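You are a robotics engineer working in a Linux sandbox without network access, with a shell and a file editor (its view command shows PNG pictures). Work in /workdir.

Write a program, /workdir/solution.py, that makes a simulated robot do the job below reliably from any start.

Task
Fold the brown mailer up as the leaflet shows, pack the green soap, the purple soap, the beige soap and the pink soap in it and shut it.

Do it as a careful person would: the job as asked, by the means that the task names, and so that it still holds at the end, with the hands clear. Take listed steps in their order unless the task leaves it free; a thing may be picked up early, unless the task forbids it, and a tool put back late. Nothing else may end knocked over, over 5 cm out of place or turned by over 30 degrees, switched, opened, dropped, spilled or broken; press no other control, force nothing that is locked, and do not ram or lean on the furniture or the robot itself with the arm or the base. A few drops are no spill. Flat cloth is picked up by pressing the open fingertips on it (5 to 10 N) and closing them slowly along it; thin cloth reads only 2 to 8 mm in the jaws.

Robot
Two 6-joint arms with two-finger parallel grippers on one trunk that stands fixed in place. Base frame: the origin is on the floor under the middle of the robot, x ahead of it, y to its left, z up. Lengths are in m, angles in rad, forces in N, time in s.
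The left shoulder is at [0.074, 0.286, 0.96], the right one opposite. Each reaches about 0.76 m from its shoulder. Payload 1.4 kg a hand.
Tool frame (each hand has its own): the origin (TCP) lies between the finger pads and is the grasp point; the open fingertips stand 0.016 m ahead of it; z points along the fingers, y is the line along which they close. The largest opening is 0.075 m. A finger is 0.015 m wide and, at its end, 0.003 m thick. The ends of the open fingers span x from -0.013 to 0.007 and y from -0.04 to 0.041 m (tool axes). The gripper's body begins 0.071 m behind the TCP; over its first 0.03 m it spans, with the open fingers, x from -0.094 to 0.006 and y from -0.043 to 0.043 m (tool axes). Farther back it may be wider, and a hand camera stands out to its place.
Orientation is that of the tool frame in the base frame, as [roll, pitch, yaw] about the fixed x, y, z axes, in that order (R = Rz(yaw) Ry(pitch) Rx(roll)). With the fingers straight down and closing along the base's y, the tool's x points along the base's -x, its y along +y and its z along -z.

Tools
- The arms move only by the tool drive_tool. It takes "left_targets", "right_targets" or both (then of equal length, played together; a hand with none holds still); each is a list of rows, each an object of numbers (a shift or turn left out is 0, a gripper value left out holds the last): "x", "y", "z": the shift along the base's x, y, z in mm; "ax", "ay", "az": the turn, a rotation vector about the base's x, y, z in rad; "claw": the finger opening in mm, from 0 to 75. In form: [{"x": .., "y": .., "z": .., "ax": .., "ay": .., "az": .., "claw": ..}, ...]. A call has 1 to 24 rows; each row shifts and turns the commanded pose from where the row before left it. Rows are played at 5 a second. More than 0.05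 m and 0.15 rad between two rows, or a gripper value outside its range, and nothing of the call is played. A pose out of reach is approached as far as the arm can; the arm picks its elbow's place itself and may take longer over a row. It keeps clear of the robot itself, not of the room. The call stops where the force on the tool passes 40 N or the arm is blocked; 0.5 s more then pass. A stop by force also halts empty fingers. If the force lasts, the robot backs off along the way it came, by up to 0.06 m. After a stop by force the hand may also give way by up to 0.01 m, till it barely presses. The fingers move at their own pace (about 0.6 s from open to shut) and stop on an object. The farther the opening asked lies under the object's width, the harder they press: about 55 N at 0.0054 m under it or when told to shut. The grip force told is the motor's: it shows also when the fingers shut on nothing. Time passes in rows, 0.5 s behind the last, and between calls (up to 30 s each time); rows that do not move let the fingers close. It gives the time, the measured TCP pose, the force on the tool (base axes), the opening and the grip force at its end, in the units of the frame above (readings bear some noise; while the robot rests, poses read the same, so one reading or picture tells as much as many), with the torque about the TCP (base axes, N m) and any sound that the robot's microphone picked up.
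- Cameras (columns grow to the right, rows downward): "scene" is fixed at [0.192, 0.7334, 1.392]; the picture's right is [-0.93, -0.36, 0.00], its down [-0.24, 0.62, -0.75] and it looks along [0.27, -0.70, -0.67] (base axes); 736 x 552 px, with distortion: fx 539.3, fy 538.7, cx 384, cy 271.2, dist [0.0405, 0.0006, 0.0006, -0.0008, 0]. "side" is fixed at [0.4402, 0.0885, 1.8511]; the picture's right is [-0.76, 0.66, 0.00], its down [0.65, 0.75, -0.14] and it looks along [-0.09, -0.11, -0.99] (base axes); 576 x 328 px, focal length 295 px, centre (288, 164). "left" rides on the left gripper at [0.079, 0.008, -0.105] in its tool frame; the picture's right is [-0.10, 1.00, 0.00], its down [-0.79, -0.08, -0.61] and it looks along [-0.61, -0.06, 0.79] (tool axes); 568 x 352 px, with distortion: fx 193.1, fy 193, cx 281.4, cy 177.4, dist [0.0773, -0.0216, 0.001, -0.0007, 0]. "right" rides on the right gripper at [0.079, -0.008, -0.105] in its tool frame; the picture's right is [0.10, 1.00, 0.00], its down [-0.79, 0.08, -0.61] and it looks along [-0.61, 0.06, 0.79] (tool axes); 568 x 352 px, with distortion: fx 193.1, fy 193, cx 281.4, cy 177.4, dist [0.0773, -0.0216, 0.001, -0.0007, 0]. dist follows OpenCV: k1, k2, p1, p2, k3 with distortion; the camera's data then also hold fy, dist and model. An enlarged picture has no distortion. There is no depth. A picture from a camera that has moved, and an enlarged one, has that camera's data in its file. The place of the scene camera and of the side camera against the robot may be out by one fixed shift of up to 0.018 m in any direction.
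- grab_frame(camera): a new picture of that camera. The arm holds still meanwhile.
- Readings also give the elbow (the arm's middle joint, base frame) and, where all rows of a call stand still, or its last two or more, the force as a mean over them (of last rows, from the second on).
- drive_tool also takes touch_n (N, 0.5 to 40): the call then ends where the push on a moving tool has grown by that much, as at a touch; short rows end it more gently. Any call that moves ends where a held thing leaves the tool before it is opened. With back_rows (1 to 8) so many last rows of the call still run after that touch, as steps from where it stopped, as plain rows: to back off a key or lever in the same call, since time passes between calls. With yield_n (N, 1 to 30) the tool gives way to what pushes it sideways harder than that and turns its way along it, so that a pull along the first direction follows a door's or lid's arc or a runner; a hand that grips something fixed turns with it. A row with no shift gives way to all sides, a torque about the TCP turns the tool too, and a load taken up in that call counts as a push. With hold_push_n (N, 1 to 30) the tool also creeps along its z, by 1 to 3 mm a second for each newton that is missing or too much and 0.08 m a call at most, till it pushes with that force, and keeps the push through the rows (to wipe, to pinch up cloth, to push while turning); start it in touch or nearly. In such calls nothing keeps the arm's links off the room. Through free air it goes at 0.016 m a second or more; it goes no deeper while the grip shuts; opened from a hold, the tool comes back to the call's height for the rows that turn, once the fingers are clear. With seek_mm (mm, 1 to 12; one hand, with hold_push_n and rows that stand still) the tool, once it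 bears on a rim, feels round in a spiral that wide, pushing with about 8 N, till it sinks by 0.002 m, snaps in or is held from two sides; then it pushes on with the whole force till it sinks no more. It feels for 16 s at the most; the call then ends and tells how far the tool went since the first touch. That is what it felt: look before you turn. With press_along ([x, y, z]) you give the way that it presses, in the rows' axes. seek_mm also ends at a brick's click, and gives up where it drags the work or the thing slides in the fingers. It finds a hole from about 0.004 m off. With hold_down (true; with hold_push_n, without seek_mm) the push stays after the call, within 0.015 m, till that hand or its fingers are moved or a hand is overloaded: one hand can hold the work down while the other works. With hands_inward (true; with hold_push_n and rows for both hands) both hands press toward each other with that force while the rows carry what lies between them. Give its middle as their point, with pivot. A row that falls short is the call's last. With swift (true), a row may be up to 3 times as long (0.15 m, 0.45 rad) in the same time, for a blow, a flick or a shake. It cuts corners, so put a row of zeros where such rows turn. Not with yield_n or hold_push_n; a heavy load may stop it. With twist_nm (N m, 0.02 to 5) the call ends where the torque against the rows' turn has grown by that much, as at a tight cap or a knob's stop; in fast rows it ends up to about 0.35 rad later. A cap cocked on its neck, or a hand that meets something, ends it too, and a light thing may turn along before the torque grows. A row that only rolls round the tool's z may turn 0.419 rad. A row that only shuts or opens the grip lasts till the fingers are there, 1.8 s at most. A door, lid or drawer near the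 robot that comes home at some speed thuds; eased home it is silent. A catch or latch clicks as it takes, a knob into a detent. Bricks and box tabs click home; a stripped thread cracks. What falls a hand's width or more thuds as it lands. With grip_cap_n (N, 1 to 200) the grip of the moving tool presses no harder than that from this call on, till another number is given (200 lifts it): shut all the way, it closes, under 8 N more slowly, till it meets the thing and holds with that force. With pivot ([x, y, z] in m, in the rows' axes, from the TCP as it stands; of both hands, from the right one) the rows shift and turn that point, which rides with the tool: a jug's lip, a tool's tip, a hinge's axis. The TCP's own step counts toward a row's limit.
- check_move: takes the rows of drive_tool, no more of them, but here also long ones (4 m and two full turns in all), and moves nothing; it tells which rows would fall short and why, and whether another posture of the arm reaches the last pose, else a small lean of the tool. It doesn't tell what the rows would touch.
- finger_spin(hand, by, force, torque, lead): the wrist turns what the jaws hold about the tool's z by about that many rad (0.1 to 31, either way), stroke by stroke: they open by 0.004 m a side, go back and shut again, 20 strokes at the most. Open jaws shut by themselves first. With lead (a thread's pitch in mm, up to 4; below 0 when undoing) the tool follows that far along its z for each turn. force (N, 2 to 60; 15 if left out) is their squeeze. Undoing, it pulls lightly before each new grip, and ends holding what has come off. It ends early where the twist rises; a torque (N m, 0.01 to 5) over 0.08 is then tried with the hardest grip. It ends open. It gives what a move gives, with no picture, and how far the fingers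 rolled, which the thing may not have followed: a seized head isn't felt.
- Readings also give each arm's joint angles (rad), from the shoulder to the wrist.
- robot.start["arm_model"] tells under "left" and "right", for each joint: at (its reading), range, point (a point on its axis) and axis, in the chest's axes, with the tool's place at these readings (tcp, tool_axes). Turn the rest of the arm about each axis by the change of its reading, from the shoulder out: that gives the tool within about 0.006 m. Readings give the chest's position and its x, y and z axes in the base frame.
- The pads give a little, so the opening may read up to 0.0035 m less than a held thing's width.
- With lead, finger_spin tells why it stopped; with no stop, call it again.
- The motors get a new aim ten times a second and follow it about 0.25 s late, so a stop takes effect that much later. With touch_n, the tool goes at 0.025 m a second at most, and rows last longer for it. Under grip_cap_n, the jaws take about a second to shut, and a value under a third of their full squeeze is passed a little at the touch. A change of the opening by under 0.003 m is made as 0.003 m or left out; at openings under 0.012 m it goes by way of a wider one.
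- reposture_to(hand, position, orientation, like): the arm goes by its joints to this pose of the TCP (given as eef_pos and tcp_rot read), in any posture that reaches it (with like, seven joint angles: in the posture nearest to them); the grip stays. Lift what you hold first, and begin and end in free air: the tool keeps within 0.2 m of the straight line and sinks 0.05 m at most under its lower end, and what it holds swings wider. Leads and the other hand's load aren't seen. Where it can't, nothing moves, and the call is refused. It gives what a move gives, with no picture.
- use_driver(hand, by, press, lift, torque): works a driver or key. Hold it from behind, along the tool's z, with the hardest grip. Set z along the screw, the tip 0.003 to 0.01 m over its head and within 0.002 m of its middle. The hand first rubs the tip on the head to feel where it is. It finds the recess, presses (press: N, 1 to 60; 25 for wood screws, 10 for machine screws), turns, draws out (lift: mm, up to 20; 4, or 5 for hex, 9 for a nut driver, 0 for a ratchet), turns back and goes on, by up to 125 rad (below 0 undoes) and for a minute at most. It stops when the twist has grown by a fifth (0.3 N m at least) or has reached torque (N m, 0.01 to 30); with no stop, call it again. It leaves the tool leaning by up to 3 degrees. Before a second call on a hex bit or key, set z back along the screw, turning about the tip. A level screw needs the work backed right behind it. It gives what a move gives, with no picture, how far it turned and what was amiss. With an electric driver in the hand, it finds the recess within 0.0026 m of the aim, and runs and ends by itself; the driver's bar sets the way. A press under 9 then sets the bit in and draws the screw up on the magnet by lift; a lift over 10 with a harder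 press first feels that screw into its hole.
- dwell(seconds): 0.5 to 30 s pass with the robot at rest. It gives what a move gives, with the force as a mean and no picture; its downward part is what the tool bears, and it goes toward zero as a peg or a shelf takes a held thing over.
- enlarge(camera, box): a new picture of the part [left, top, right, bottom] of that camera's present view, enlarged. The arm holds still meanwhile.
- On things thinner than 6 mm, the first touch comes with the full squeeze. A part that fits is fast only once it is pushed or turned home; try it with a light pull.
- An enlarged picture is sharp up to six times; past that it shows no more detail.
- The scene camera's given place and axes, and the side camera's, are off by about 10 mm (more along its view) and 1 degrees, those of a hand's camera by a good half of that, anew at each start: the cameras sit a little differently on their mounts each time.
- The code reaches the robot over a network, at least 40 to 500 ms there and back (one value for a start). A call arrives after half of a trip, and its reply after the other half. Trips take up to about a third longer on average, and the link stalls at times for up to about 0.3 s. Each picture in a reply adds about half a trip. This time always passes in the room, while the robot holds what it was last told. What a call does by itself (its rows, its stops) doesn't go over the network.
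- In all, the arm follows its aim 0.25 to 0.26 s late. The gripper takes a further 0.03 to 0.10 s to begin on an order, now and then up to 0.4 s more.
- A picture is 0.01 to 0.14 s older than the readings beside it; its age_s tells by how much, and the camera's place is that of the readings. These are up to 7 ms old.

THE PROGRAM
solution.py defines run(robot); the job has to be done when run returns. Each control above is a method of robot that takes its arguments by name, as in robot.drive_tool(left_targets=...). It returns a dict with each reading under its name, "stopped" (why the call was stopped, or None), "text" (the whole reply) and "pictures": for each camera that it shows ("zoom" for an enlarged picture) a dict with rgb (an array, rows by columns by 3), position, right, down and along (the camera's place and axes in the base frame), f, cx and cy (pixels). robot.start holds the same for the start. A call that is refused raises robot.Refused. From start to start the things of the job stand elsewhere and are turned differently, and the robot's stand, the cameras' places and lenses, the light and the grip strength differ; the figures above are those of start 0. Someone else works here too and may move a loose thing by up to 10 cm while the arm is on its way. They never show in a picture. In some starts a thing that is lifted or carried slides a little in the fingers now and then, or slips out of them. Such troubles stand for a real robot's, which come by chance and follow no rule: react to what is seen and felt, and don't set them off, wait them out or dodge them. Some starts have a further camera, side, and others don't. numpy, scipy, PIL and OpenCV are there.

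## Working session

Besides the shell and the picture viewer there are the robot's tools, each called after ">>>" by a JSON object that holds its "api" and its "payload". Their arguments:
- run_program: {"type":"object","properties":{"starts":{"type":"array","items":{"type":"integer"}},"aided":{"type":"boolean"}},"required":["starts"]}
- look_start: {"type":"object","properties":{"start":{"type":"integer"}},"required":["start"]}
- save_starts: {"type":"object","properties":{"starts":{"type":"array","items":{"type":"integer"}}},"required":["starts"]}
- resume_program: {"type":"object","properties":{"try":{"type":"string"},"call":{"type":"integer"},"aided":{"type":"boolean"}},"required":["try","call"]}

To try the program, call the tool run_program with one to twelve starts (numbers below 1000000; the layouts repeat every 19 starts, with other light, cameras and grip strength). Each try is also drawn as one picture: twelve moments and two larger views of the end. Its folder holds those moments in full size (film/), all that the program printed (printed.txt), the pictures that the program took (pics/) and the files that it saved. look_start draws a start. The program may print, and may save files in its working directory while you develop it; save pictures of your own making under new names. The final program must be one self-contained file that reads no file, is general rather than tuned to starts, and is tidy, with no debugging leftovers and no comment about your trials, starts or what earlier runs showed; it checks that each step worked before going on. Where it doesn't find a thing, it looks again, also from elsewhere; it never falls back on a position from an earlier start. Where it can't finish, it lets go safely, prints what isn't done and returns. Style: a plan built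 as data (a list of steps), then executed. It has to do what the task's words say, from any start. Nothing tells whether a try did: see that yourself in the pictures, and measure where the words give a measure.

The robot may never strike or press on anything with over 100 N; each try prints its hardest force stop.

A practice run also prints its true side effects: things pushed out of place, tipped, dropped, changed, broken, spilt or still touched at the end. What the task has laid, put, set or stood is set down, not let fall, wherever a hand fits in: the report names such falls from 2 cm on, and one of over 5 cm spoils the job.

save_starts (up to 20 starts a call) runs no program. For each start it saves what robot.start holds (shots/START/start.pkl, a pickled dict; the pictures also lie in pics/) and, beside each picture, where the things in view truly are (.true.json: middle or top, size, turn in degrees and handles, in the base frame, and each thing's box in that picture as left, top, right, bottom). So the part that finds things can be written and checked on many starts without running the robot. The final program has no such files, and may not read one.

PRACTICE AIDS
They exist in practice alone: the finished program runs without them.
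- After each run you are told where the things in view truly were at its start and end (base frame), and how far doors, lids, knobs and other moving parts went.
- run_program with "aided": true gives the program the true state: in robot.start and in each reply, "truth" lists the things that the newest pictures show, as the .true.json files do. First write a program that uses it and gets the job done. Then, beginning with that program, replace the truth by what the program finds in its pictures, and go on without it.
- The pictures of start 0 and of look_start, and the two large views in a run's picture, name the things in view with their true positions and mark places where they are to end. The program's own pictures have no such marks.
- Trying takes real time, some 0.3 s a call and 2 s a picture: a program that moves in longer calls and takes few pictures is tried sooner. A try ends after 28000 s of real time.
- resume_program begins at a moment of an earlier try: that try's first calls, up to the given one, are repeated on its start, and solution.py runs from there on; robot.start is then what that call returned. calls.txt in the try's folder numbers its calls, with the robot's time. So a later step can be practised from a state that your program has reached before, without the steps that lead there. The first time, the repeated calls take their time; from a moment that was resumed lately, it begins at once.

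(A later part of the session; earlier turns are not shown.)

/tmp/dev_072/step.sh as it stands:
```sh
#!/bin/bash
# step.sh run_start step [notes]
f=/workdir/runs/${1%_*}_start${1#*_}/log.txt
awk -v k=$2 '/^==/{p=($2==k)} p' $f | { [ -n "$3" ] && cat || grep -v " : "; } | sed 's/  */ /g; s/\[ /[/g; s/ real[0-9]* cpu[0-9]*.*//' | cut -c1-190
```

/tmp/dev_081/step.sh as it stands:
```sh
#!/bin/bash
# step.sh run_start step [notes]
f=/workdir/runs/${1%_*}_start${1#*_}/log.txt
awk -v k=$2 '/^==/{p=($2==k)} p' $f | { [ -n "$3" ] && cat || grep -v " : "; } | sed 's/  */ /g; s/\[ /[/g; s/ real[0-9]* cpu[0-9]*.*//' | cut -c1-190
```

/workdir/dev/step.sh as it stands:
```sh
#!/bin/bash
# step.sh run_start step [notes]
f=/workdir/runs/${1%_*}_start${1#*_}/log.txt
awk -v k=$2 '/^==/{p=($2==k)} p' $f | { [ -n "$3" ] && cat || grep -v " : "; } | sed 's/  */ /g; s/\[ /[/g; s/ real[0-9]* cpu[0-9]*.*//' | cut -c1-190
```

```bash
cd /workdir && f(){ echo "--- $1 $2"; dev/step.sh 085_$1 $2 | grep -v "look . 0.[789]. d[0-9]\.[0-9]$" | sed 's/ g[0-9]* / /; s/ | hold.*//; s/(the readings.*//' | cut -c1-${3:-150}; }; f 25 1 130; f 25 10 | grep -v "\. iron ";  for s in 25 32 33 34 37 30 39 42 47 48; do dev/step.sh 085_$s 1 1; dev/step.sh 085_$s 2 1; done | grep -B1 "bent" | grep -v "^--" | sed 's/\. bent.*tip/tip/; s/ w0.0 g[0-9]*//; s/lead.*//; s/ lfe.*//' | paste - - | cut -c1-150
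```

```text
--- 25 1
== 1 s1 c26 t32
 c26 pinch at[465 381 -88] l s1.3 z[-2 0 -10] x[-10 0 2] 
 c38 . up tip[-53.8 -66.4 12.4] w50.4 F[1 3 -15] fw=0(4)
 c45 survey 0.99 d18.3 fw=4(4)
== 1 s2 c45 t74
 c45 pinch at[472 378 -87] l s1.2 z[0 0 -10] x[10 0 0] 
 c59 . up tip[54.5 -72.1 13. ] w51.2 F[0 1 -20] fw=4(39)
 c66 survey 0.99 d3.2 fw=14
== 1 s3 c66 t119
 c66 pinch at[475 379 -87] l s0.9 z[0 0 -10] x[-10 0 0] 
 c81 . up tip[59.9 -70.9 12.2] w49.1 F[0 1 -20] fw=14(53) M(484,382,0,-87,0)
 c89 survey 0.98 d9.0 fw=22 M(488,382,0,-86,0)
== 1 s4 c89 t175
 c89 pinch at[483 379 -86] l s2.6 z[0 3 -10] x[0 -10 -3] 
 c105 . up tip[97. 78.6 15.6] w50.4 F[-4 -2 -15] rbe=0(42)
 c112 survey 0.97 d6.7 rbe=17(17) M(486,386,0,-86,0)
== 1 s5 c112 t229
 c112 pinch at[480 384 -86] l s2.5 z[0 3 -9] x[0 -9 -3] 
 c128 . up tip[-97.1 76. 16. ] w51.0 F[4 -1 -15] lbe=-0(44)
 c135 survey 0.97 d9.4 lbe=18(18) M(485,378,0,-86,0)
== 1 s6 c135 t279
 c135 carry at[481 375 -85] l s3.1 z[0 0 -10] x[10 3 0] 
 c146 . carried miss[-0.1 -1.9 0.3] tip[-41.4 -30.1 -0.3] w69.4 F[-1 -3 -4] M(461,374,0,-83,0)
 c153 survey 0.97 d19.9
 c153 bend at[457 371 -83] r s2.0 z[-7 3 -7] x[4 9 0]
 c172 . set miss[0.1 0. -0.2] tip[55.3 -106.8 2.8] w0.0 F[-2 2 -2]
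 c184 . bent holder[1. 0.6 -0. ] tip[59.6 -36.2 17.8] w0.0 F[-7 8 -12] fw=91(144) rfe=-0(-16) lfe=0(-16)
 c196 survey 0.94 d1.2 fw=88 rfe=-0(-13)
--- 25 10
== 10 s14 c542 t947
 c542 carry at[437 201 -95] l s3.0 z[0 2 -10] x[-10 0 0] 
 c546 look l 0.92 d0.9 bw=42(41)
 c556 . carried miss[-1.9 -3.2 -1.3] tip[105.9 -70.9 26.6] w2.1 F[-2 -1 1] bw=42(38) M(421,139,0,-85,0)
 c564 survey 0.88 d1.2 bw=39
 c564 ironing at[414 138 -85] r s0.8 z[-5 2 -9] x[-9 -2 4]
 c578 . twisted tip[-84.2 32.6 30.8] w1.6 F[0 0 -9] bw=90(89) lbe=88(94) M(417,146,0,-91,0)
 c581 survey 0.96 d18.3
 c615 . press [0. 3. -12.] tip[84.7 -11.9 65. ] w0.0 F[0 0 0] rbe=87(90) lbe=88(97) M(411,151,0,-95,0)
 c620 . press [0.1 4. -17. ] tip[93.4 -21.6 28.4] w0.0 F[0 0 0] rfe=85(87) row=53(79) rwtT=60(1) riw=13(1)
 c625 . press [0.1 5. -21. ] tip[99.6 -34. 4.3] w0.0 F[0 0 0] rbe=87(87) row=53(56)
 c627 . ironed tip[99.5 -34.1 4.2] w0.0 F[0 0 0]
 c640 survey 0.89 d1.9 bw=46 row=50 rwtT=-3(1) riw=7(1) lbe=89(87) M(417,148,0,-91,0)
== 10 s15 c640 t1094
 c640 ironing at[411 147 -91] r s0.4 z[-5 2 -8] x[-8 -4 4]
 c655 . twisted tip[-83.1 36.9 31.9] w1.6 F[-1 -1 -8] bw=90(89) lbe=89(92) M(419,151,0,-93,0)
 c658 survey 0.97 d6.5
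 c678 . press [0.2 3. -12. ] tip[43.5 -9.5 56.9] w0.0 F[2 -1 -10] rwtT=60(71)
 c680 . press [0.2 4. -17. ] tip[46.8 -14.8 57. ] w0.0 F[2 -1 -13] riw=13(20)
 c682 . press [0.3 5. -21. ] tip[47. -13.4 57. ] w0.0 F[0 -1 -18] rwtT=60(76) riw=13(17)
 c684 . ironed tip[46.4 -13.8 55.7] w0.0 F[0 -1 -17] rfe=86(98) rwtT=60(89) riw=13(6)
 c694 survey 0.88 d3.0 fw=85 bw=47 rbe=87(86) row=52(52) rwtT=51(52) riw=10(9) lbe=89(87) M(422,151,0,-93,0)
 c183 : miss[4.9 -8.7 -7.9] 	 c184 tip[59.6 -36.2 17.8] F[-7 8 -12] fw=91(144) rfe=-0(-16)
 c106 : miss[9.6 -2.8 -5.6] 	 c107 tip[63.7 -33.2 20.5] F[-7 7 -12] fw=91(144) rfe=0(-17)
 c92 : miss[0.6 -4.9 -2.4] 	 c93 tip[27.6 -32.6 20.2] F[0 6 -10] fw=91(138) rfe=0(-5)
 c97 : miss[2.5 -0.4 -2.9] 	 c98 tip[55.9 76.4 23.2] F[-6 1 -6] rbe=86(144)
 c156 : miss[5.1 -3.6 -3.2] 	 c157 tip[59.4 -33.2 22.1] F[-5 6 -11] fw=91(143) rfe=0(-14)
 c119 : miss[3.7 -6.3 -4.9] 	 c120 tip[30.7 -35.6 19.4] F[-7 7 -14] fw=91(143) rfe=1(-14)
 c90 : miss[0.3 0.3 -0.5] 	 c91 tip[-54.7 -20.5 22. ] F[2 4 -7] fw=91(138) rfe=0(-3)
 c92 : miss[1. -1.9 -1. ] 	 c93 tip[-23.5 -29.4 21.4] F[0 7 -11] fw=91(141) rfe=0(-11)
 c109 : miss[2.4 -0.5 -2.3] 	 c110 tip[54.7 77.2 23.9] F[-1 0 -4] rbe=86(140)
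 c165 : miss[-0.7 -3.8 -1.9] 	 c166 tip[55.7 -34.4 22.7] F[2 2 -5] fw=91(136)
 c99 : miss[-1.9 -1.4 -0. ] 	 c100 tip[21.5 -29.7 24. ] F[-2 12 -14] fw=91(139) rfe=0(-5)
 c95 : miss[3.7 -4.4 -2.3] 	 c96 tip[26.7 -35.6 22.4] F[-4 8 -12] fw=91(140) rfe=0(-8)
```

```bash
cd /workdir; ls; wc -l dev/*.py; cat dev/skills.py
```

```text
dev
pics
runs
shots
solution.py
start0
   207 dev/arm.py
   306 dev/bench.py
   109 dev/blank.py
   144 dev/body.py
    12 dev/build.py
    59 dev/cam.py
   113 dev/debug.py
     3 dev/dry.py
    65 dev/e0.py
    46 dev/e1.py
    39 dev/e2.py
    32 dev/e3.py
    24 dev/e4.py
     9 dev/ed.py
    85 dev/fake.py
    14 dev/hist.py
   171 dev/kin.py
    16 dev/lib.py
    24 dev/maps.py
    11 dev/mont.py
    12 dev/moved.py
   176 dev/pack.py
     6 dev/pics.py
   138 dev/place.py
    89 dev/plan.py
    10 dev/plot.py
    21 dev/redo.py
    40 dev/show.py
   521 dev/skills.py
    32 dev/soapfit.py
    15 dev/soaps.py
   129 dev/table.py
   266 dev/track.py
  2944 total


# ---------------------------------------------------------------- folding

CREASE_STIFFNESS = BLANK.hinged * [1.0 if "wing" in name else 1.6 for name in BLANK.names]


def set_by(rest, angle, seconds=0):
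    """Where creases come to rest once they have been bent to the angle; they keep more of it when held there for some seconds."""
    return np.maximum(rest, np.interp(seconds, (0, 8, 30), (0.57, 0.65, 0.7)) * (angle - 10 * DEG))


def moments(rest, folds):
    return CREASE_STIFFNESS * (folds - set_by(rest, folds))


class Spot:
    """A place on a panel's rim (mm, in the flat drawing), to be pushed from behind or, with way -1, from in front.
    The fingers reach past it by a share of its height, up to a depth, and bear on it at least so squarely.
    Under its lowest height, the mailer has to be lifted to get them under it."""

    def __init__(self, x, y, depth=11, share=0.5, square=0.6, way=1, lowest=13):
        self.point, self.depth, self.lowest = np.array([x, y, 0]) * MM, depth * MM, lowest * MM
        self.share, self.square, self.way = share, square, way
        nearest = np.argmin(norm(BLANK.points - self.point) + BLANK.at_root)
        self.panel, self.out = BLANK.owner[nearest], BLANK.normals[nearest]
        outward = BLANK.outward[self.panel]
        self.length = (self.point - BLANK.crease[self.panel]) @ outward
        self.root = frame(axes(EZ, np.cross(EZ, outward)), self.point - self.length * outward)

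    def rim(self, frames):
        """The spot's place, the way out of the panel there, and the way in which it is pushed."""
        T = frames[self.panel]
        return apply(T, self.point), T[:3, :3] @ self.out, self.way * T[:3, 2]

    def height(self, frames):
        return self.rim(frames)[0][2] - TABLE

    def low(self, frames):
        """Whether the fingers have to come in along the table."""
        return self.height(frames) < max(self.lowest, 0.02)

    def reach(self, frames):
        return min(self.depth, max(11 * MM, self.share * self.height(frames)))

    def lever(self, frames, crease):
        """How the place where the fingers bear moves with a crease that carries it."""
        hinges, ways = BLANK.hinges(frames)
        edge, out, _ = self.rim(frames)
        return np.cross(ways[crease], edge - 0.7 * self.reach(frames) * out - hinges[crease])

    def touched(self, frames, turns):
        """Tool poses in which the shut fingers reach past the rim and touch the panel, how squarely they bear,
        and how much they do so with their side instead of their end."""
        edge, out, normal = self.rim(frames)
        along, ahead = np.cross(out, normal), turns[..., 2]
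        flat = unit(ahead - (ahead @ along)[..., None] * along)
        on_face = (flat @ normal > 0)[..., None]
        side, depth = np.where(on_face, normal, np.cross(flat, along)), self.reach(frames)
        pose = touching(turns, edge - normal * HALF_CARD + depth * np.where(on_face, -out, flat), side, depth)
        sunk = np.maximum(TABLE - apply(pose, TIP_MIDDLE)[..., 2] + finger_reach(turns, -EZ, depth), 0)
        return shifted(pose, sunk[..., None] * EZ), side @ normal, finger_reach(turns, normal, 1) - finger_reach(turns, normal, 0)


class Grip:
    """Where the fingertips lie on a panel that is held by its faces (mm, in the flat drawing), and how they point."""

    def __init__(self, x, y, inward, lean):
        self.tips, self.inward, self.lean = np.array([x, y, 0]) * MM, unit([*inward, 0]), lean
        self.panel = BLANK.panel_at(self.tips)
        self.creases = np.nonzero(BLANK.carries[:, self.panel])[0]


RIMS = {"front wall": [Spot(x, -108.3, 19) for x in (25, -25, 56, -56)], "right back ear": [Spot(136, 77)], "left back ear": [Spot(-136, 77)]}
FRONT_GRIPS = [Grip(x, -85, (0, 1), 54) for x in (30, -30, 55, -55)]
EAR_GRIPS = {side: [Grip(s * x, y, (-s, -0.8), 33) for x, y in ((112, 85), (112, 89), (108, 90))] for side, s in SIDES.items()}
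BOTH_EARS = EAR_GRIPS["left"] + EAR_GRIPS["right"]
BASE_PRESSES = [(0, 10), (-40, 10), (40, 10), (-40, 25), (40, 25)]
FLAP_GRIPS = [Grip(x, 238, (0, -1), 60) for x in (0, 40, -40)]
FLAP_TIPS = [Grip(x, 245, (0, -1), 66) for x in (0, 25, -25)]
SIDE_PARTS = {side: [BLANK.index[f"{side} {name}"] for name in ("outer wall", "wall top", "inner wall", "front ear", "back ear")]
              for side in SIDES}
ROLLED = np.array([89.5, 83.5, 96.2, 89.5, 89.5]) * DEG
LIFTED_RIM, LIFT, PRIED = 25 * MM, 50 * MM, 14.6
SKID, SKID_WAY = np.array([-5, 0, 16]) * MM, unit([-0.92, 0, -1])
SKID_TURNS = np.array([rot(EZ * way) @ rot(EX * 47 * DEG) @ axes(-EZ, EY) for way in np.arange(-48, 49, 8) * DEG])

IRON_TURNS = np.array([rot(EZ * way) @ rot(EX * roll) @ axes(-EZ, -EX) for way in np.arange(-40, 41, 8) * DEG for roll in np.arange(-24, 25, 8) * DEG])

# The push outward and upward (N), then the x and z of the fingers' lower edge (mm), and the hand's lean outward (degrees).
IRON = np.array([(-1.5, 0, 86, 82, 44), (-1.5, -0.5, 65, 76, 44), (-1.5, -1.5, 54, 66, 44), (-1.5, -4, 54, 52, 44)])
IRON_PRESSES = np.array([(-3, -12), (-4, -17), (-5, -21)])
# The push outward and upward (N), then the inner finger's x and z and the opening (mm), and the hand's lean outward (degrees).
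ROLL = np.array([(-1.5, 0, 90, 66, 48, 40), (-2.5, 0, 55, 69, 45, 40), (-2, -1, 56, 50, 36, 20), (-1, -2, 56, 34, 36, 0), (-1, -2, 60, 24, 31, 0),
                 (0, -3, 66, 9, 24, 0), (0, 0, 80, 18, 8, 0)])
# The lid's and the flap's angle (degrees), then the lower finger's y and z (mm); the opening (mm), and the push along y and z (N).
TUCK = np.array([(0, 0, 35, 0, 0), (50, 90, 35, 1.5, -1), (52, 112, 35, 2.5, -1), (60, 112, 35, 2.5, -1), (70, 109, 35, 2.5, -1.5)])
SHUT = np.array([(-64, 52, 44, 1, -1.5), (-67, 36, 50, 0, -2), (-67, 18, 50, 0, -8)])


class Folder(Bench):
    """The jobs by which the hands work the card."""

    def angle(self, name):
        return self.tracker.folds[BLANK.index[name]] / DEG

    def folded(self, angles):
        """The present folds, with the base down and these creases at other angles (degrees)."""
        folds = np.r_[0, self.tracker.folds[1:]]
        for name, angle in angles.items():
            folds[BLANK.index[name]] = angle * DEG
        return folds

    def expect(self, folds, creases, slid=3 * MM):
        """These creases were worked, and should now stand as in folds."""
        self.tracker.doubt(slid, np.nonzero(self.tracker.folds > 10 * DEG)[0], DEG)
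        self.tracker.doubt(0, creases)
        self.tracker.folds[:] = np.where(self.tracker.locked, self.tracker.folds, folds)

    def land(self, arm):
        """Bear lightly on what lies under the fingertips; gives how much higher it lies than was thought."""
        self.move(arm, arm.aim, -6 * EZ)
        return min(max(arm.miss()[2], -3 * MM), 4 * MM)

    def pinching(self, spot, tilt):
        """One finger stands on the spot's rim, the other one behind its crease, and the hand leans back about that one."""
        rest, heel = self.tracker.folds[spot.panel], 67 * MM - spot.length
        foot, tilts = np.array([0, heel, HALF_CARD]), np.r_[-2, np.linspace(-2, tilt, 5)] * DEG
        across = np.arcsin(np.sin(rest) + heel / spot.length * np.sin(tilts))
        widths = heel * np.cos(tilts) + spot.length * np.cos(across) + np.where(np.arange(6), -MM, 7 * MM)

        def course(turns):
            poses = [about(foot + 2 * MM * EY, -EX, tilt) @ touching(turns, foot - EY * width / 2, -EZ) for tilt, width in zip(tilts, widths)]
            above = shifted(poses[0], EZ * (0.015 + spot.length * np.sin(rest)))
            return self.tracker.box() @ spot.root @ np.array([above, *poses]), tilt / 6 - 4 * turns[..., 2, 2] - 10
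        scene = without(self.mailer_cloud()[BLANK.skin_owner != spot.panel], apply(self.tracker.box() @ spot.root, foot), 0.07)
        return Stroke(course, straddling(EY, -EZ, 35), [scene] * 7, [widths[0], *widths], (tilts + across)[-1], 20)

    def pinch(self, name):
        """Pry a flat panel up so far that a finger fits under it."""
        def perform(work):
            self.arrive(work)
            arm, poses, widths = work.arm, work.poses(), work.stroke.openings
            self.move(arm, poses[1], pace=0.008)
            poses = shifted(poses, self.land(arm) * EZ)
            self.move(arm, poses[2], -9 * EZ, claws=widths[2] - 5 * MM, grip_cap_n=9)
            self.set_claw(arm, arm.claw)
            push = 1.5 * unit((poses[-1] - poses[2])[:3, 3] * [1, 1, 0]) - 20 * EZ
            self.move(arm, poses[2], push)
            self.set_claw(arm, widths[2] - 14 * MM, grip_cap_n=7)
            self.move(arm, poses[2:], push, pace=0.0035)
            self.probe(arm, 'up')
            self.move(arm, poses[-2:1:-1], -7 * EZ, claws=widths[0])
            self.leave(arm, poses[0])
            self.expect(set_by(self.tracker.folds, self.folded({name: work.stroke.about / DEG})), [BLANK.index[name]], 5 * MM)
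        if self.angle(name) < PRIED:
            return Job([self.pinching(spot, tilt) for spot in RIMS[name] for tilt in (34, 40)], perform, [BLANK.index[name]])

    def gripped(self, grip, states, turns):
        local = frame(turns, grip.tips - turns @ TIP)
        return [self.tracker.frames(folds)[grip.panel] @ local for folds in states]

    def gripping(self, grip, states, press, merit=0, alone=True):
        """The stroke that takes a panel by its faces and follows it through these folds."""
        def course(turns):
            poses = self.gripped(grip, states, turns)
            return [backed(poses[0], GRIP_LEAVE), *poses], merit + turns[..., 2] @ grip.inward
        scenes = [self.mailer_cloud(), *(self.mailer_cloud(folds)[BLANK.skin_owner != grip.panel] for folds in states)]
        openings = [GRIP_OPENING] * 2 + [4 * MM] * (len(states) - 1)
        turns = straddling(EZ, grip.inward, grip.lean, 3)
        return Stroke(course, turns, scenes, openings, (grip, states[-1]), press, len(states) * (alone and len(states) > 1))

    def grip(self, grips, press=HOLDING_PUSH):
        """Hold the mailer down by a panel's faces."""
        states = [self.tracker.folds.copy()] + [self.folded({})] * bool(self.tracker.folds[BASE])

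        def perform(work):
            self.grasp(work)
            self.move(work.arm, work.poses()[len(states)], -press * EZ)
            self.tracker.pin([BASE], 0)
        return Job([self.gripping(grip, states, press) for grip in grips], perform, grips[0].creases)

    def twist(self, grips, name, angles, press, hold=None, setting=8, **others):
        """Bend a crease to the greatest of the angles that can be had, by a grip on a panel that it carries, and keep it there.
        Other creases between it and the base may be bent along with it."""
        def perform(work):
            self.grasp(work)
            arm, (grip, planned), before = work.arm, work.stroke.about, self.tracker.folds.copy()
            bent = self.folded({**others, name: planned[creases[-1]] / DEG})
            poses = self.gripped(grip, np.linspace(before, bent, 11), work.turn)
            self.expect(bent, grip.creases, 5 * MM)
            self.tracker.pin([BASE], 0)
            for k, share in enumerate((0.5, 0.8, 1, 1, 1, 1)):
                self.strive(arm, poses[min(2 * k + 1, 10):2 * k + 3], -share * press * EZ)
            arm.bent = creases, set_by(before, bent, setting)[creases]
            self.probe(arm, 'twisted')
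            self.call("dwell", seconds=setting)
        creases = [BLANK.index[each] for each in (*others, name)]
        strokes = [self.gripping(grip, np.linspace(self.tracker.folds, self.folded({**others, name: angle}), 3), press, (angle - max(angles)) / 12, not hold)
                   for angle in angles for grip in grips]
        return Job(strokes, perform, np.concatenate([grip.creases for grip in grips]), hold)

    def pressing(self, x, y, press):
        """The stroke that stands the open fingertips on the flat card, to both sides of the place x, y (mm)."""
        place = np.array([x * MM, y * MM, HALF_CARD])

        def course(turns):
            pose = self.tracker.box() @ touching(turns, place, -EZ)
            feet = np.abs(place) + np.abs(turns[..., 1]) * WATCH_OPENING / 2
            return [shifted(backed(pose, 0.012), 0.012 * EZ), pose], np.where((feet[..., 0] < 0.08) & (feet[..., 1] < 0.1), -turns[..., 2, 2], -9)
        turns = np.vstack([straddling(rot(EZ * way) @ EX, -EZ, 45, 15) for way in np.arange(0, 180, 15) * DEG])
        cloud = self.mailer_cloud()
        return Stroke(course, turns, [cloud[cloud[:, 2] > TABLE + 4 * MM]] * 2, [WATCH_OPENING] * 2, None, press)

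    def press(self, places, press=HOLDING_PUSH):
        """Hold the flat card down with the fingertips."""
        def perform(work):
            self.arrive(work)
            self.move(work.arm, work.poses()[1], pace=0.008)
            self.move(work.arm, shifted(work.arm.aim, self.land(work.arm) * EZ), -press * EZ)
        return Job([self.pressing(x, y, press) for x, y in places], perform)

    def pushing(self, spot, states, merit=0):
        """The stroke that pushes a panel at the spot through these folds."""
        low = spot.low(self.tracker.frames())

        def course(turns):
            turns = self.tracker.box()[:3, :3] @ turns
            poses, square, sidelong = zip(*(spot.touched(self.tracker.frames(folds), turns) for folds in states))
            _, out, normal = spot.rim(self.tracker.frames(states[0]))
            back = 0.025 * unit(out * [1, 1, 0]) + 0.02 * EZ if low else -0.014 * normal - (0.008 + spot.depth / 2) * turns[..., 2]
            return [shifted(poses[0], back), *poses], merit + 2 - 3 * np.mean(sidelong, 0) - 9 * (np.min(square, 0) < spot.square)
        scenes = [without(self.mailer_cloud(folds), spot.rim(self.tracker.frames(folds))[0], spot.depth + 0.009) for folds in states]
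        return Stroke(course, TURNS, scenes[:1] + scenes, [0] * (len(scenes) + 1), spot)

    def push(self, work, crease, states, rest, again=0):
        """Lead the pushing hand through these folds, and to the last one again while it falls short;
        tells whether it neither slipped off the panel nor stuck."""
        spot = work.stroke.about
        for k, folds in enumerate([*states, *[states[-1]] * again], 1):
            frames = self.tracker.frames(folds)
< truncated lines 283-314 >
...rt[crease] / DEG) / 30))

        def perform(work):
            self.arrive(work)
            self.set_against(work)
            self.probe(work.arm, f'set miss{work.arm.miss() / MM}')
            arm, spot, rest = work.arm, work.stroke.about, set_by(before, keys[-1], setting)
            steps = 2 + int((keys[-1] - start)[crease] * lever / (6 * MM + 0.06 * spot.length))
            self.expect(rest, [crease])
            if self.push(work, crease, np.linspace(start, keys[-1], steps)[1:], before, again=2):
                self.probe(arm, f'bent holder{self.other(arm).gave() / MM}')
                self.call("dwell", seconds=setting)
                self.push(work, crease, np.linspace(keys[-1], rest, 5)[1:], rest)
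                self.leave(arm, self.pushing(spot, [rest]).course(work.turn)[0][0])
        carried = np.nonzero(BLANK.carries[crease])[0]
        return Job([self.pushing(spot, keys, -0.2 * k) for k, spot in enumerate(spots)], perform, carried, hold)

    def side_job(self, side, stroking, perform):
        """Work on a side wall, while the other hand keeps the back wall up or the mailer down."""
        def begin(work):
            if not stands:
                self.make_out([work.arm])
            self.arrive(work)
            perform(work, self.tracker.box()[:3, 0] * SIDES[side])
        stands = self.angle("back wall") > 80
        hold = self.grip(FRONT_GRIPS) if stands else self.twist(EAR_GRIPS[OTHER[side]], "back wall", [90], 10, setting=1)
        cloud = self.mailer_cloud(self.folded({"back wall": 90}))
        scenes = cloud, cloud[~np.isin(BLANK.skin_owner, SIDE_PARTS[side])]
        return Job([stroking(side, y * MM, *scenes) for y in (-8, 7, 22)], begin, SIDE_PARTS[side] + [FRONT, BACK], hold)

    def ironing(self, side, y, first, later):
        """The stroke that pushes a side wall up and over, and bears down on its top with the sloping side of the shut fingers."""
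        slopes = np.linspace(self.tracker.folds[SIDE_PARTS[side][0]], 80 * DEG, 3)
        rise = np.column_stack([(0, -0.5, -1), np.zeros(3), 96 + 92 * np.cos(slopes), 92 * np.sin(slopes) - 6, (25, 35, 44)])
        path = np.vstack([rise[0] + (0, 0, 32, 12, 0), rise[0] + (0, 0, 16, 0, 0), rise[1:], IRON])

        def course(turns):
            merit, turns = 40 * y - np.abs(turns[..., 1, 2]) - np.abs(turns[..., 0, 1]), rot(EZ * np.pi * (side == "left")) @ turns
            leant = [turns @ rot(EY * lean * DEG) for lean in path[:, 4]]
            return [self.tracker.box() @ frame(R, (SIDES[side] * x, y, z) - R @ SKID) for R, (x, z) in zip(leant, path[:, 2:4] * MM)], merit
        return Stroke(course, IRON_TURNS, [first] + [later] * (len(path) - 1), [0] * len(path), path[:, :2], -IRON_PRESSES[-1, 1])

    def iron(self, side):
        """Crease the narrow top of a side wall; otherwise the bend may all go to the crease next to it, and the tabs don't reach down."""
        def perform(work, outward):
            arm, poses, before, ironed = work.arm, work.poses(), self.folded({}), self.folded({})
            ironed[SIDE_PARTS[side][:3]] = np.array([90, 100, 30]) * DEG
            self.expect(set_by(before, ironed, 15), SIDE_PARTS[side])
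            for pose, push in zip(poses[1:], work.stroke.about[1:] @ [outward, EZ]):
                self.strive(arm, pose, push, 12 * MM)
                self.probe(arm, f'iron {self.other(arm).gave() / MM}')
            for press in IRON_PRESSES @ [outward, EZ]:
                self.play(arm, arm.orders([shifted(poses[-1], self.other(arm).gave())], [press]), 0)
                self.probe(arm, f'press {press}')
            self.call("dwell", seconds=15)
            self.probe(arm, 'ironed')
            self.move(arm, arm.pose(), -2 * (outward + EZ))
            self.leave(arm, [shifted(arm.aim, 0.03 * outward + 0.012 * EZ), shifted(poses[1], 0.03 * EZ)])
        return self.side_job(side, self.ironing, perform)

    def rolling(self, side, y, first, later):
        """The stroke that pushes a side wall up with one finger, rolls its inner wall over with the other, and squeezes the two together."""
        outer = self.tracker.folds[SIDE_PARTS[side][0]]
        start = np.array([0, 0, 95 + 52 * np.cos(outer), 20 + 52 * np.sin(outer), 50, 40])
        path = np.vstack([start + (0, 0, 7, 25, 0, 0), start, ROLL])

        def course(turns):
            fingers = path[:, 2:4] @ [SIDES[side] * EX, EZ] * MM + y * EY
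            return [self.tracker.box() @ about(finger, SIDES[side] * EY, lean * DEG) @ touching(turns, finger + SIDES[side] * EX * opening * MM / 2, -EZ)
                    for finger, (opening, lean) in zip(fingers, path[:, 4:])], 16 * y - turns[..., 2, 2]
        return Stroke(course, straddling(EX, -EZ, 45), [first] + [later] * (len(path) - 1), list(path[:, 4] * MM), path[:, :2])

    def roll(self, side):
        """Roll a side wall in over its ears."""
        def perform(work, outward):
            arm, poses, openings, rolled = work.arm, work.poses(), work.stroke.openings, self.folded({})
            rolled[SIDE_PARTS[side]] = ROLLED
            sprung = set_by(self.folded({}), rolled, 8)
            self.expect(sprung, SIDE_PARTS[side])
            self.heard.clear()
            for pose, push, opening in list(zip(poses, work.stroke.about @ [outward, EZ], openings))[1:-1]:
                self.strive(arm, pose, push, 12 * MM, claws=opening, grip_cap_n=CARD_GRIP)
                self.probe(arm, f'roll {self.other(arm).gave() / MM}')
            squeezed = shifted(poses[-1], self.other(arm).gave())
            self.move(arm, squeezed, pace=0.008, claws=openings[-1])
            self.set_claw(arm, 3 * MM)
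            self.probe(arm, 'squeezed')
            self.squeezed = side if 5 * MM < arm.opening < 10 * MM else None
            self.move(arm, squeezed, 3 * outward - 2 * EZ)
            self.set_claw(arm, 16 * MM)
            self.probe(arm, 'eased')
            self.move(arm, shifted(squeezed, 4 * MM * outward - 8 * MM * EZ), 4 * (outward - EZ))
            self.probe(arm, 'dragged')
            self.move(arm, shifted(squeezed, -2 * MM * outward), claws=0.024)
            self.leave(arm, backed(arm.aim, 0.06))
            self.clicks[side] += self.heard.count("click")
            self.tracker.rivals = [sprung]
            self.expect(rolled, SIDE_PARTS[side])
            if self.other(arm).bent:
                self.make_out([arm])
                if self.angle(f"{side} outer wall") > 80:
                    self.other(arm).bent = None
        return self.side_job(side, self.rolling, perform)

    def seat(self, side):
        """Bear down on a wall that has been squeezed and stays up, till its tabs are home."""
        def course(turns):
            pose = self.tracker.box() @ touching(turns, np.array([SIDES[side] * 82, 0, 56]) * MM, -EZ)
            return [shifted(pose, 0.02 * EZ), pose], -turns[..., 2, 2] - 3 * np.abs(turns[..., 0, 2])

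        def perform(work):
            self.arrive(work)
            self.heard.clear()
            self.move(work.arm, work.poses()[1], pace=0.006, settle=2)
            for press in (10, 18, 26):
                if self.clicks[side] + self.heard.count("click") < 2:
                    self.move(work.arm, work.arm.aim, -press * EZ)
                    self.probe(work.arm, f'seat {press}')
            self.leave(work.arm, work.poses()[::-1])
            self.clicks[side] += self.heard.count("click")
            self.squeezed = None
        if self.squeezed == side and self.angle(f"{side} outer wall") > 80:
            turns = np.vstack([rot(EX * lean * DEG) @ straddling(EY, -EZ, 8, 8) for lean in range(-45, 46, 9)])
            scenes = [self.mailer_cloud(), self.mailer_cloud()[~np.isin(BLANK.skin_owner, SIDE_PARTS[side])]]
            return Job([Stroke(course, turns, scenes, [0, 0], press=20)], perform, SIDE_PARTS[side])

    def skidding(self, spot, states, beyond):
        """The stroke that bears down on the spot with the sloping side of the shut fingers, which reach beyond it."""
        above = self.mailer_cloud()[:, 2].max() - spot.rim(self.tracker.frames(states[0]))[0][2] + 0.015

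        def course(turns):
            merit, turns = 3 * turns[..., 1, 2], self.tracker.box()[:3, :3] @ turns
            poses = [frame(turns, spot.rim(self.tracker.frames(folds))[0] - turns @ (SKID + beyond * SKID_WAY)) for folds in states]
            return [shifted(poses[0], above * EZ), *poses], merit
        scenes = [self.mailer_cloud(folds)[~BLANK.carries[LID, BLANK.skin_owner]] for folds in states]
        return Stroke(course, SKID_TURNS, [self.mailer_cloud(), *scenes], [0] * (len(states) + 1), press=10)

    def skid(self, name, spot, angle, beyond, presses, setting):
        """Fold the named crease by bearing down on the spot, so that the table takes the push."""
        keys = np.linspace(self.tracker.folds, self.folded({name: angle}), len(presses))

        def perform(work):
            self.arrive(work)
            arm, poses, rest = work.arm, work.poses(), set_by(keys[0], keys[-1])
            self.move(arm, shifted(poses[1], 3 * MM * EZ), pace=0.008, settle=2, within=1.5 * MM)
            self.move(arm, poses[1:], np.outer(presses, -EZ), pace=0.008, settle=2, within=2 * MM)
            self.call("dwell", seconds=setting)
            self.probe(arm, f'set miss{arm.miss() / MM}')
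            back = self.skidding(spot, np.linspace(rest, keys[-1], 3), beyond).course(work.turn)[0]
            self.leave(arm, [back[2], back[1], shifted(back[1], 0.03 * EZ)])
            self.expect(rest, [LID, FLAP], 5 * MM)
        return Job([self.skidding(spot, keys, beyond)], perform, [LID, FLAP])

    def back_up(self):
        """Stand the fingertips against the back wall, just under the lid's hinge."""
        def perform(work):
            self.arrive(work)
            self.move(work.arm, work.poses()[1], pace=0.006, settle=1)
        return Job([self.pushing(Spot(0, 108.3, 10), [self.tracker.folds])], perform)

    def tuck(self, _):
        """The lower of the parted fingers pushes the flap in behind the front wall, the upper one takes the lid down."""
        inward, across = unit([0, 1, -1]), unit([0, 1, 1])
        keys = [np.maximum(self.tracker.folds, self.folded({"lid": lid, "tuck flap": flap})) for lid, flap in TUCK[:, :2]]
        tips = [apply(BLANK.frames(np.eye(4), folds)[FLAP], (0, 0.249, -HALF_CARD)) for folds in keys]
        tips = [tips[0] - 0.02 * inward, *tips, *(SHUT[:, :2] * MM @ [EY, EZ])]
        rows = np.vstack([TUCK[:1], TUCK, SHUT])
        openings = rows[:, 2] * MM

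        def course(turns):
            poses = [self.tracker.box() @ touching(turns, tip + across * opening / 2, inward) for tip, opening in zip(tips, openings)]
            return poses, 2 * turns[..., 2] @ inward

        def perform(work):
            self.arrive(work)
            arm, holder = work.arm, self.other(work.arm)
            for pose, push, opening in list(zip(work.poses(), rows[:, 3:] @ self.tracker.box()[:3, 1:3].T, openings))[1:]:
                self.move(arm, shifted(pose, holder.gave()), push, pace=0.008, claws=opening)
                arm.aim = shifted(pose, holder.gave())
                self.settle(arm, 2 * (push[2] > -5), 2 * MM)
                self.probe(arm, f'miss{arm.miss() / MM} holder{holder.gave() / MM}')
            self.call("dwell", seconds=30)
            self.leave(arm, [arm.aim, shifted(arm.aim, 0.06 * EZ)])
            self.expect(self.folded({"lid": 90, "tuck flap": 89}), [LID, FLAP], 5 * MM)
        stroke = Stroke(course, straddling(across, inward, 35), [self.mailer_cloud()] + [NOTHING] * (len(tips) - 1), list(openings))
        return Job([stroke], perform, [LID, FLAP], self.back_up())

    def front_wall(self, name):
        if self.angle(name) >= PRIED:
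            return self.bend(name, RIMS[name], 144, self.press(BASE_PRESSES, 16), 20)

    def back_ear(self, name):
        if self.angle(name) >= PRIED:
            return self.bend(name, RIMS[name], 143, self.press([(x, y) for x in (0, -40 * SIDES[name.split()[0]]) for y in (80, 40)]))

    def back_wall(self, name):
        """With one hand the wall is bent so far that the lid won't outweigh the base."""
        return self.twist(BOTH_EARS, name, (83, 92) if self.angle(name) > 12 else (74, 83, 92), 7)

    def held_back_wall(self, name):
        """While the other hand holds the base down, the wall can be bent in two goes."""
        def going(angles):
            return self.twist(BOTH_EARS, name, angles, 5, self.grip(FRONT_GRIPS))

        def perform(work):
            first.perform(work)
            self.release(work.arm)
            again = going((74, 83, 92))
            if self.angle(name) < 38 and (work := self.best(work.arm, again.strokes, self.body(self.other(work.arm)))):
                again.perform(work)
        first = going([angle for angle in (62, 74, 83, 92) if angle > min(self.angle(name), 42) + 45])
        return first._replace(perform=perform)

    def righting(self):
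        """A mailer that has tipped onto its lid is drawn back by its front wall, once the back wall lets it stay."""
        def perform(work):
            self.arrive(work)
            self.move(work.arm, work.poses()[1:], pace=0.005)
            self.leave(work.arm, backed(work.arm.aim, GRIP_LEAVE))
            self.expect(keys[-1], [BASE], 8 * MM)
        keys = np.linspace(self.tracker.folds, self.folded({}), 3)
        if self.angle("back wall") > 28:
            return Job([self.pushing(Spot(x, -108.3, 16, way=-1), keys) for x in (30, -30, 60, -60)], perform, [BASE])

    def front_ear(self, name):
        return self.bend(name, [Spot(SIDES[name.split()[0]] * 124, -98)], 139, self.grip(FRONT_GRIPS))

    def outer_wall(self, name):
        """The wall is raised by the far rim of its inner wall, or by its top if that has given way instead."""
        side = name.split()[0]
        x, depth = (195.3, 66) if self.angle(f"{side} wall top") + self.angle(f"{side} inner wall") < 45 else (139.5, 20)
        return self.bend(name, [Spot(SIDES[side] * x, y, depth, 0.7, 0.7, lowest=50) for y in (-42, -25)], 88, self.grip(FRONT_GRIPS))

    def wing(self, name):
        return self.bend(name, [Spot(SIDES[name.split()[0]] * 120.7, y, 14) for y in (172, 180)], 142, self.grip(FLAP_GRIPS))

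    def flap(self, name):
        return self.twist(FLAP_TIPS, name, (100, 106, 112), 4, setting=25, lid=self.angle("lid") - 10)

    def lid(self, name):
        return self.skid(name, Spot(0, 217.6), 80, 30 * MM, (10, 5, 2, 2, 2), 15)

    def rolled(self, side):
        """Whether the side wall was heard to lock and is seen to stand; from then on it is taken as rigid."""
        if self.clicks[side] >= 2 and self.angle(f"{side} outer wall") > 80:
            rigid = [BASE, FRONT, BACK, *SIDE_PARTS[side]]
            self.tracker.pin(rigid, np.r_[0, 89.5 * DEG, 90 * DEG, ROLLED])
            self.tracker.locked[rigid] = True
        return self.tracker.locked[SIDE_PARTS[side][0]]
```

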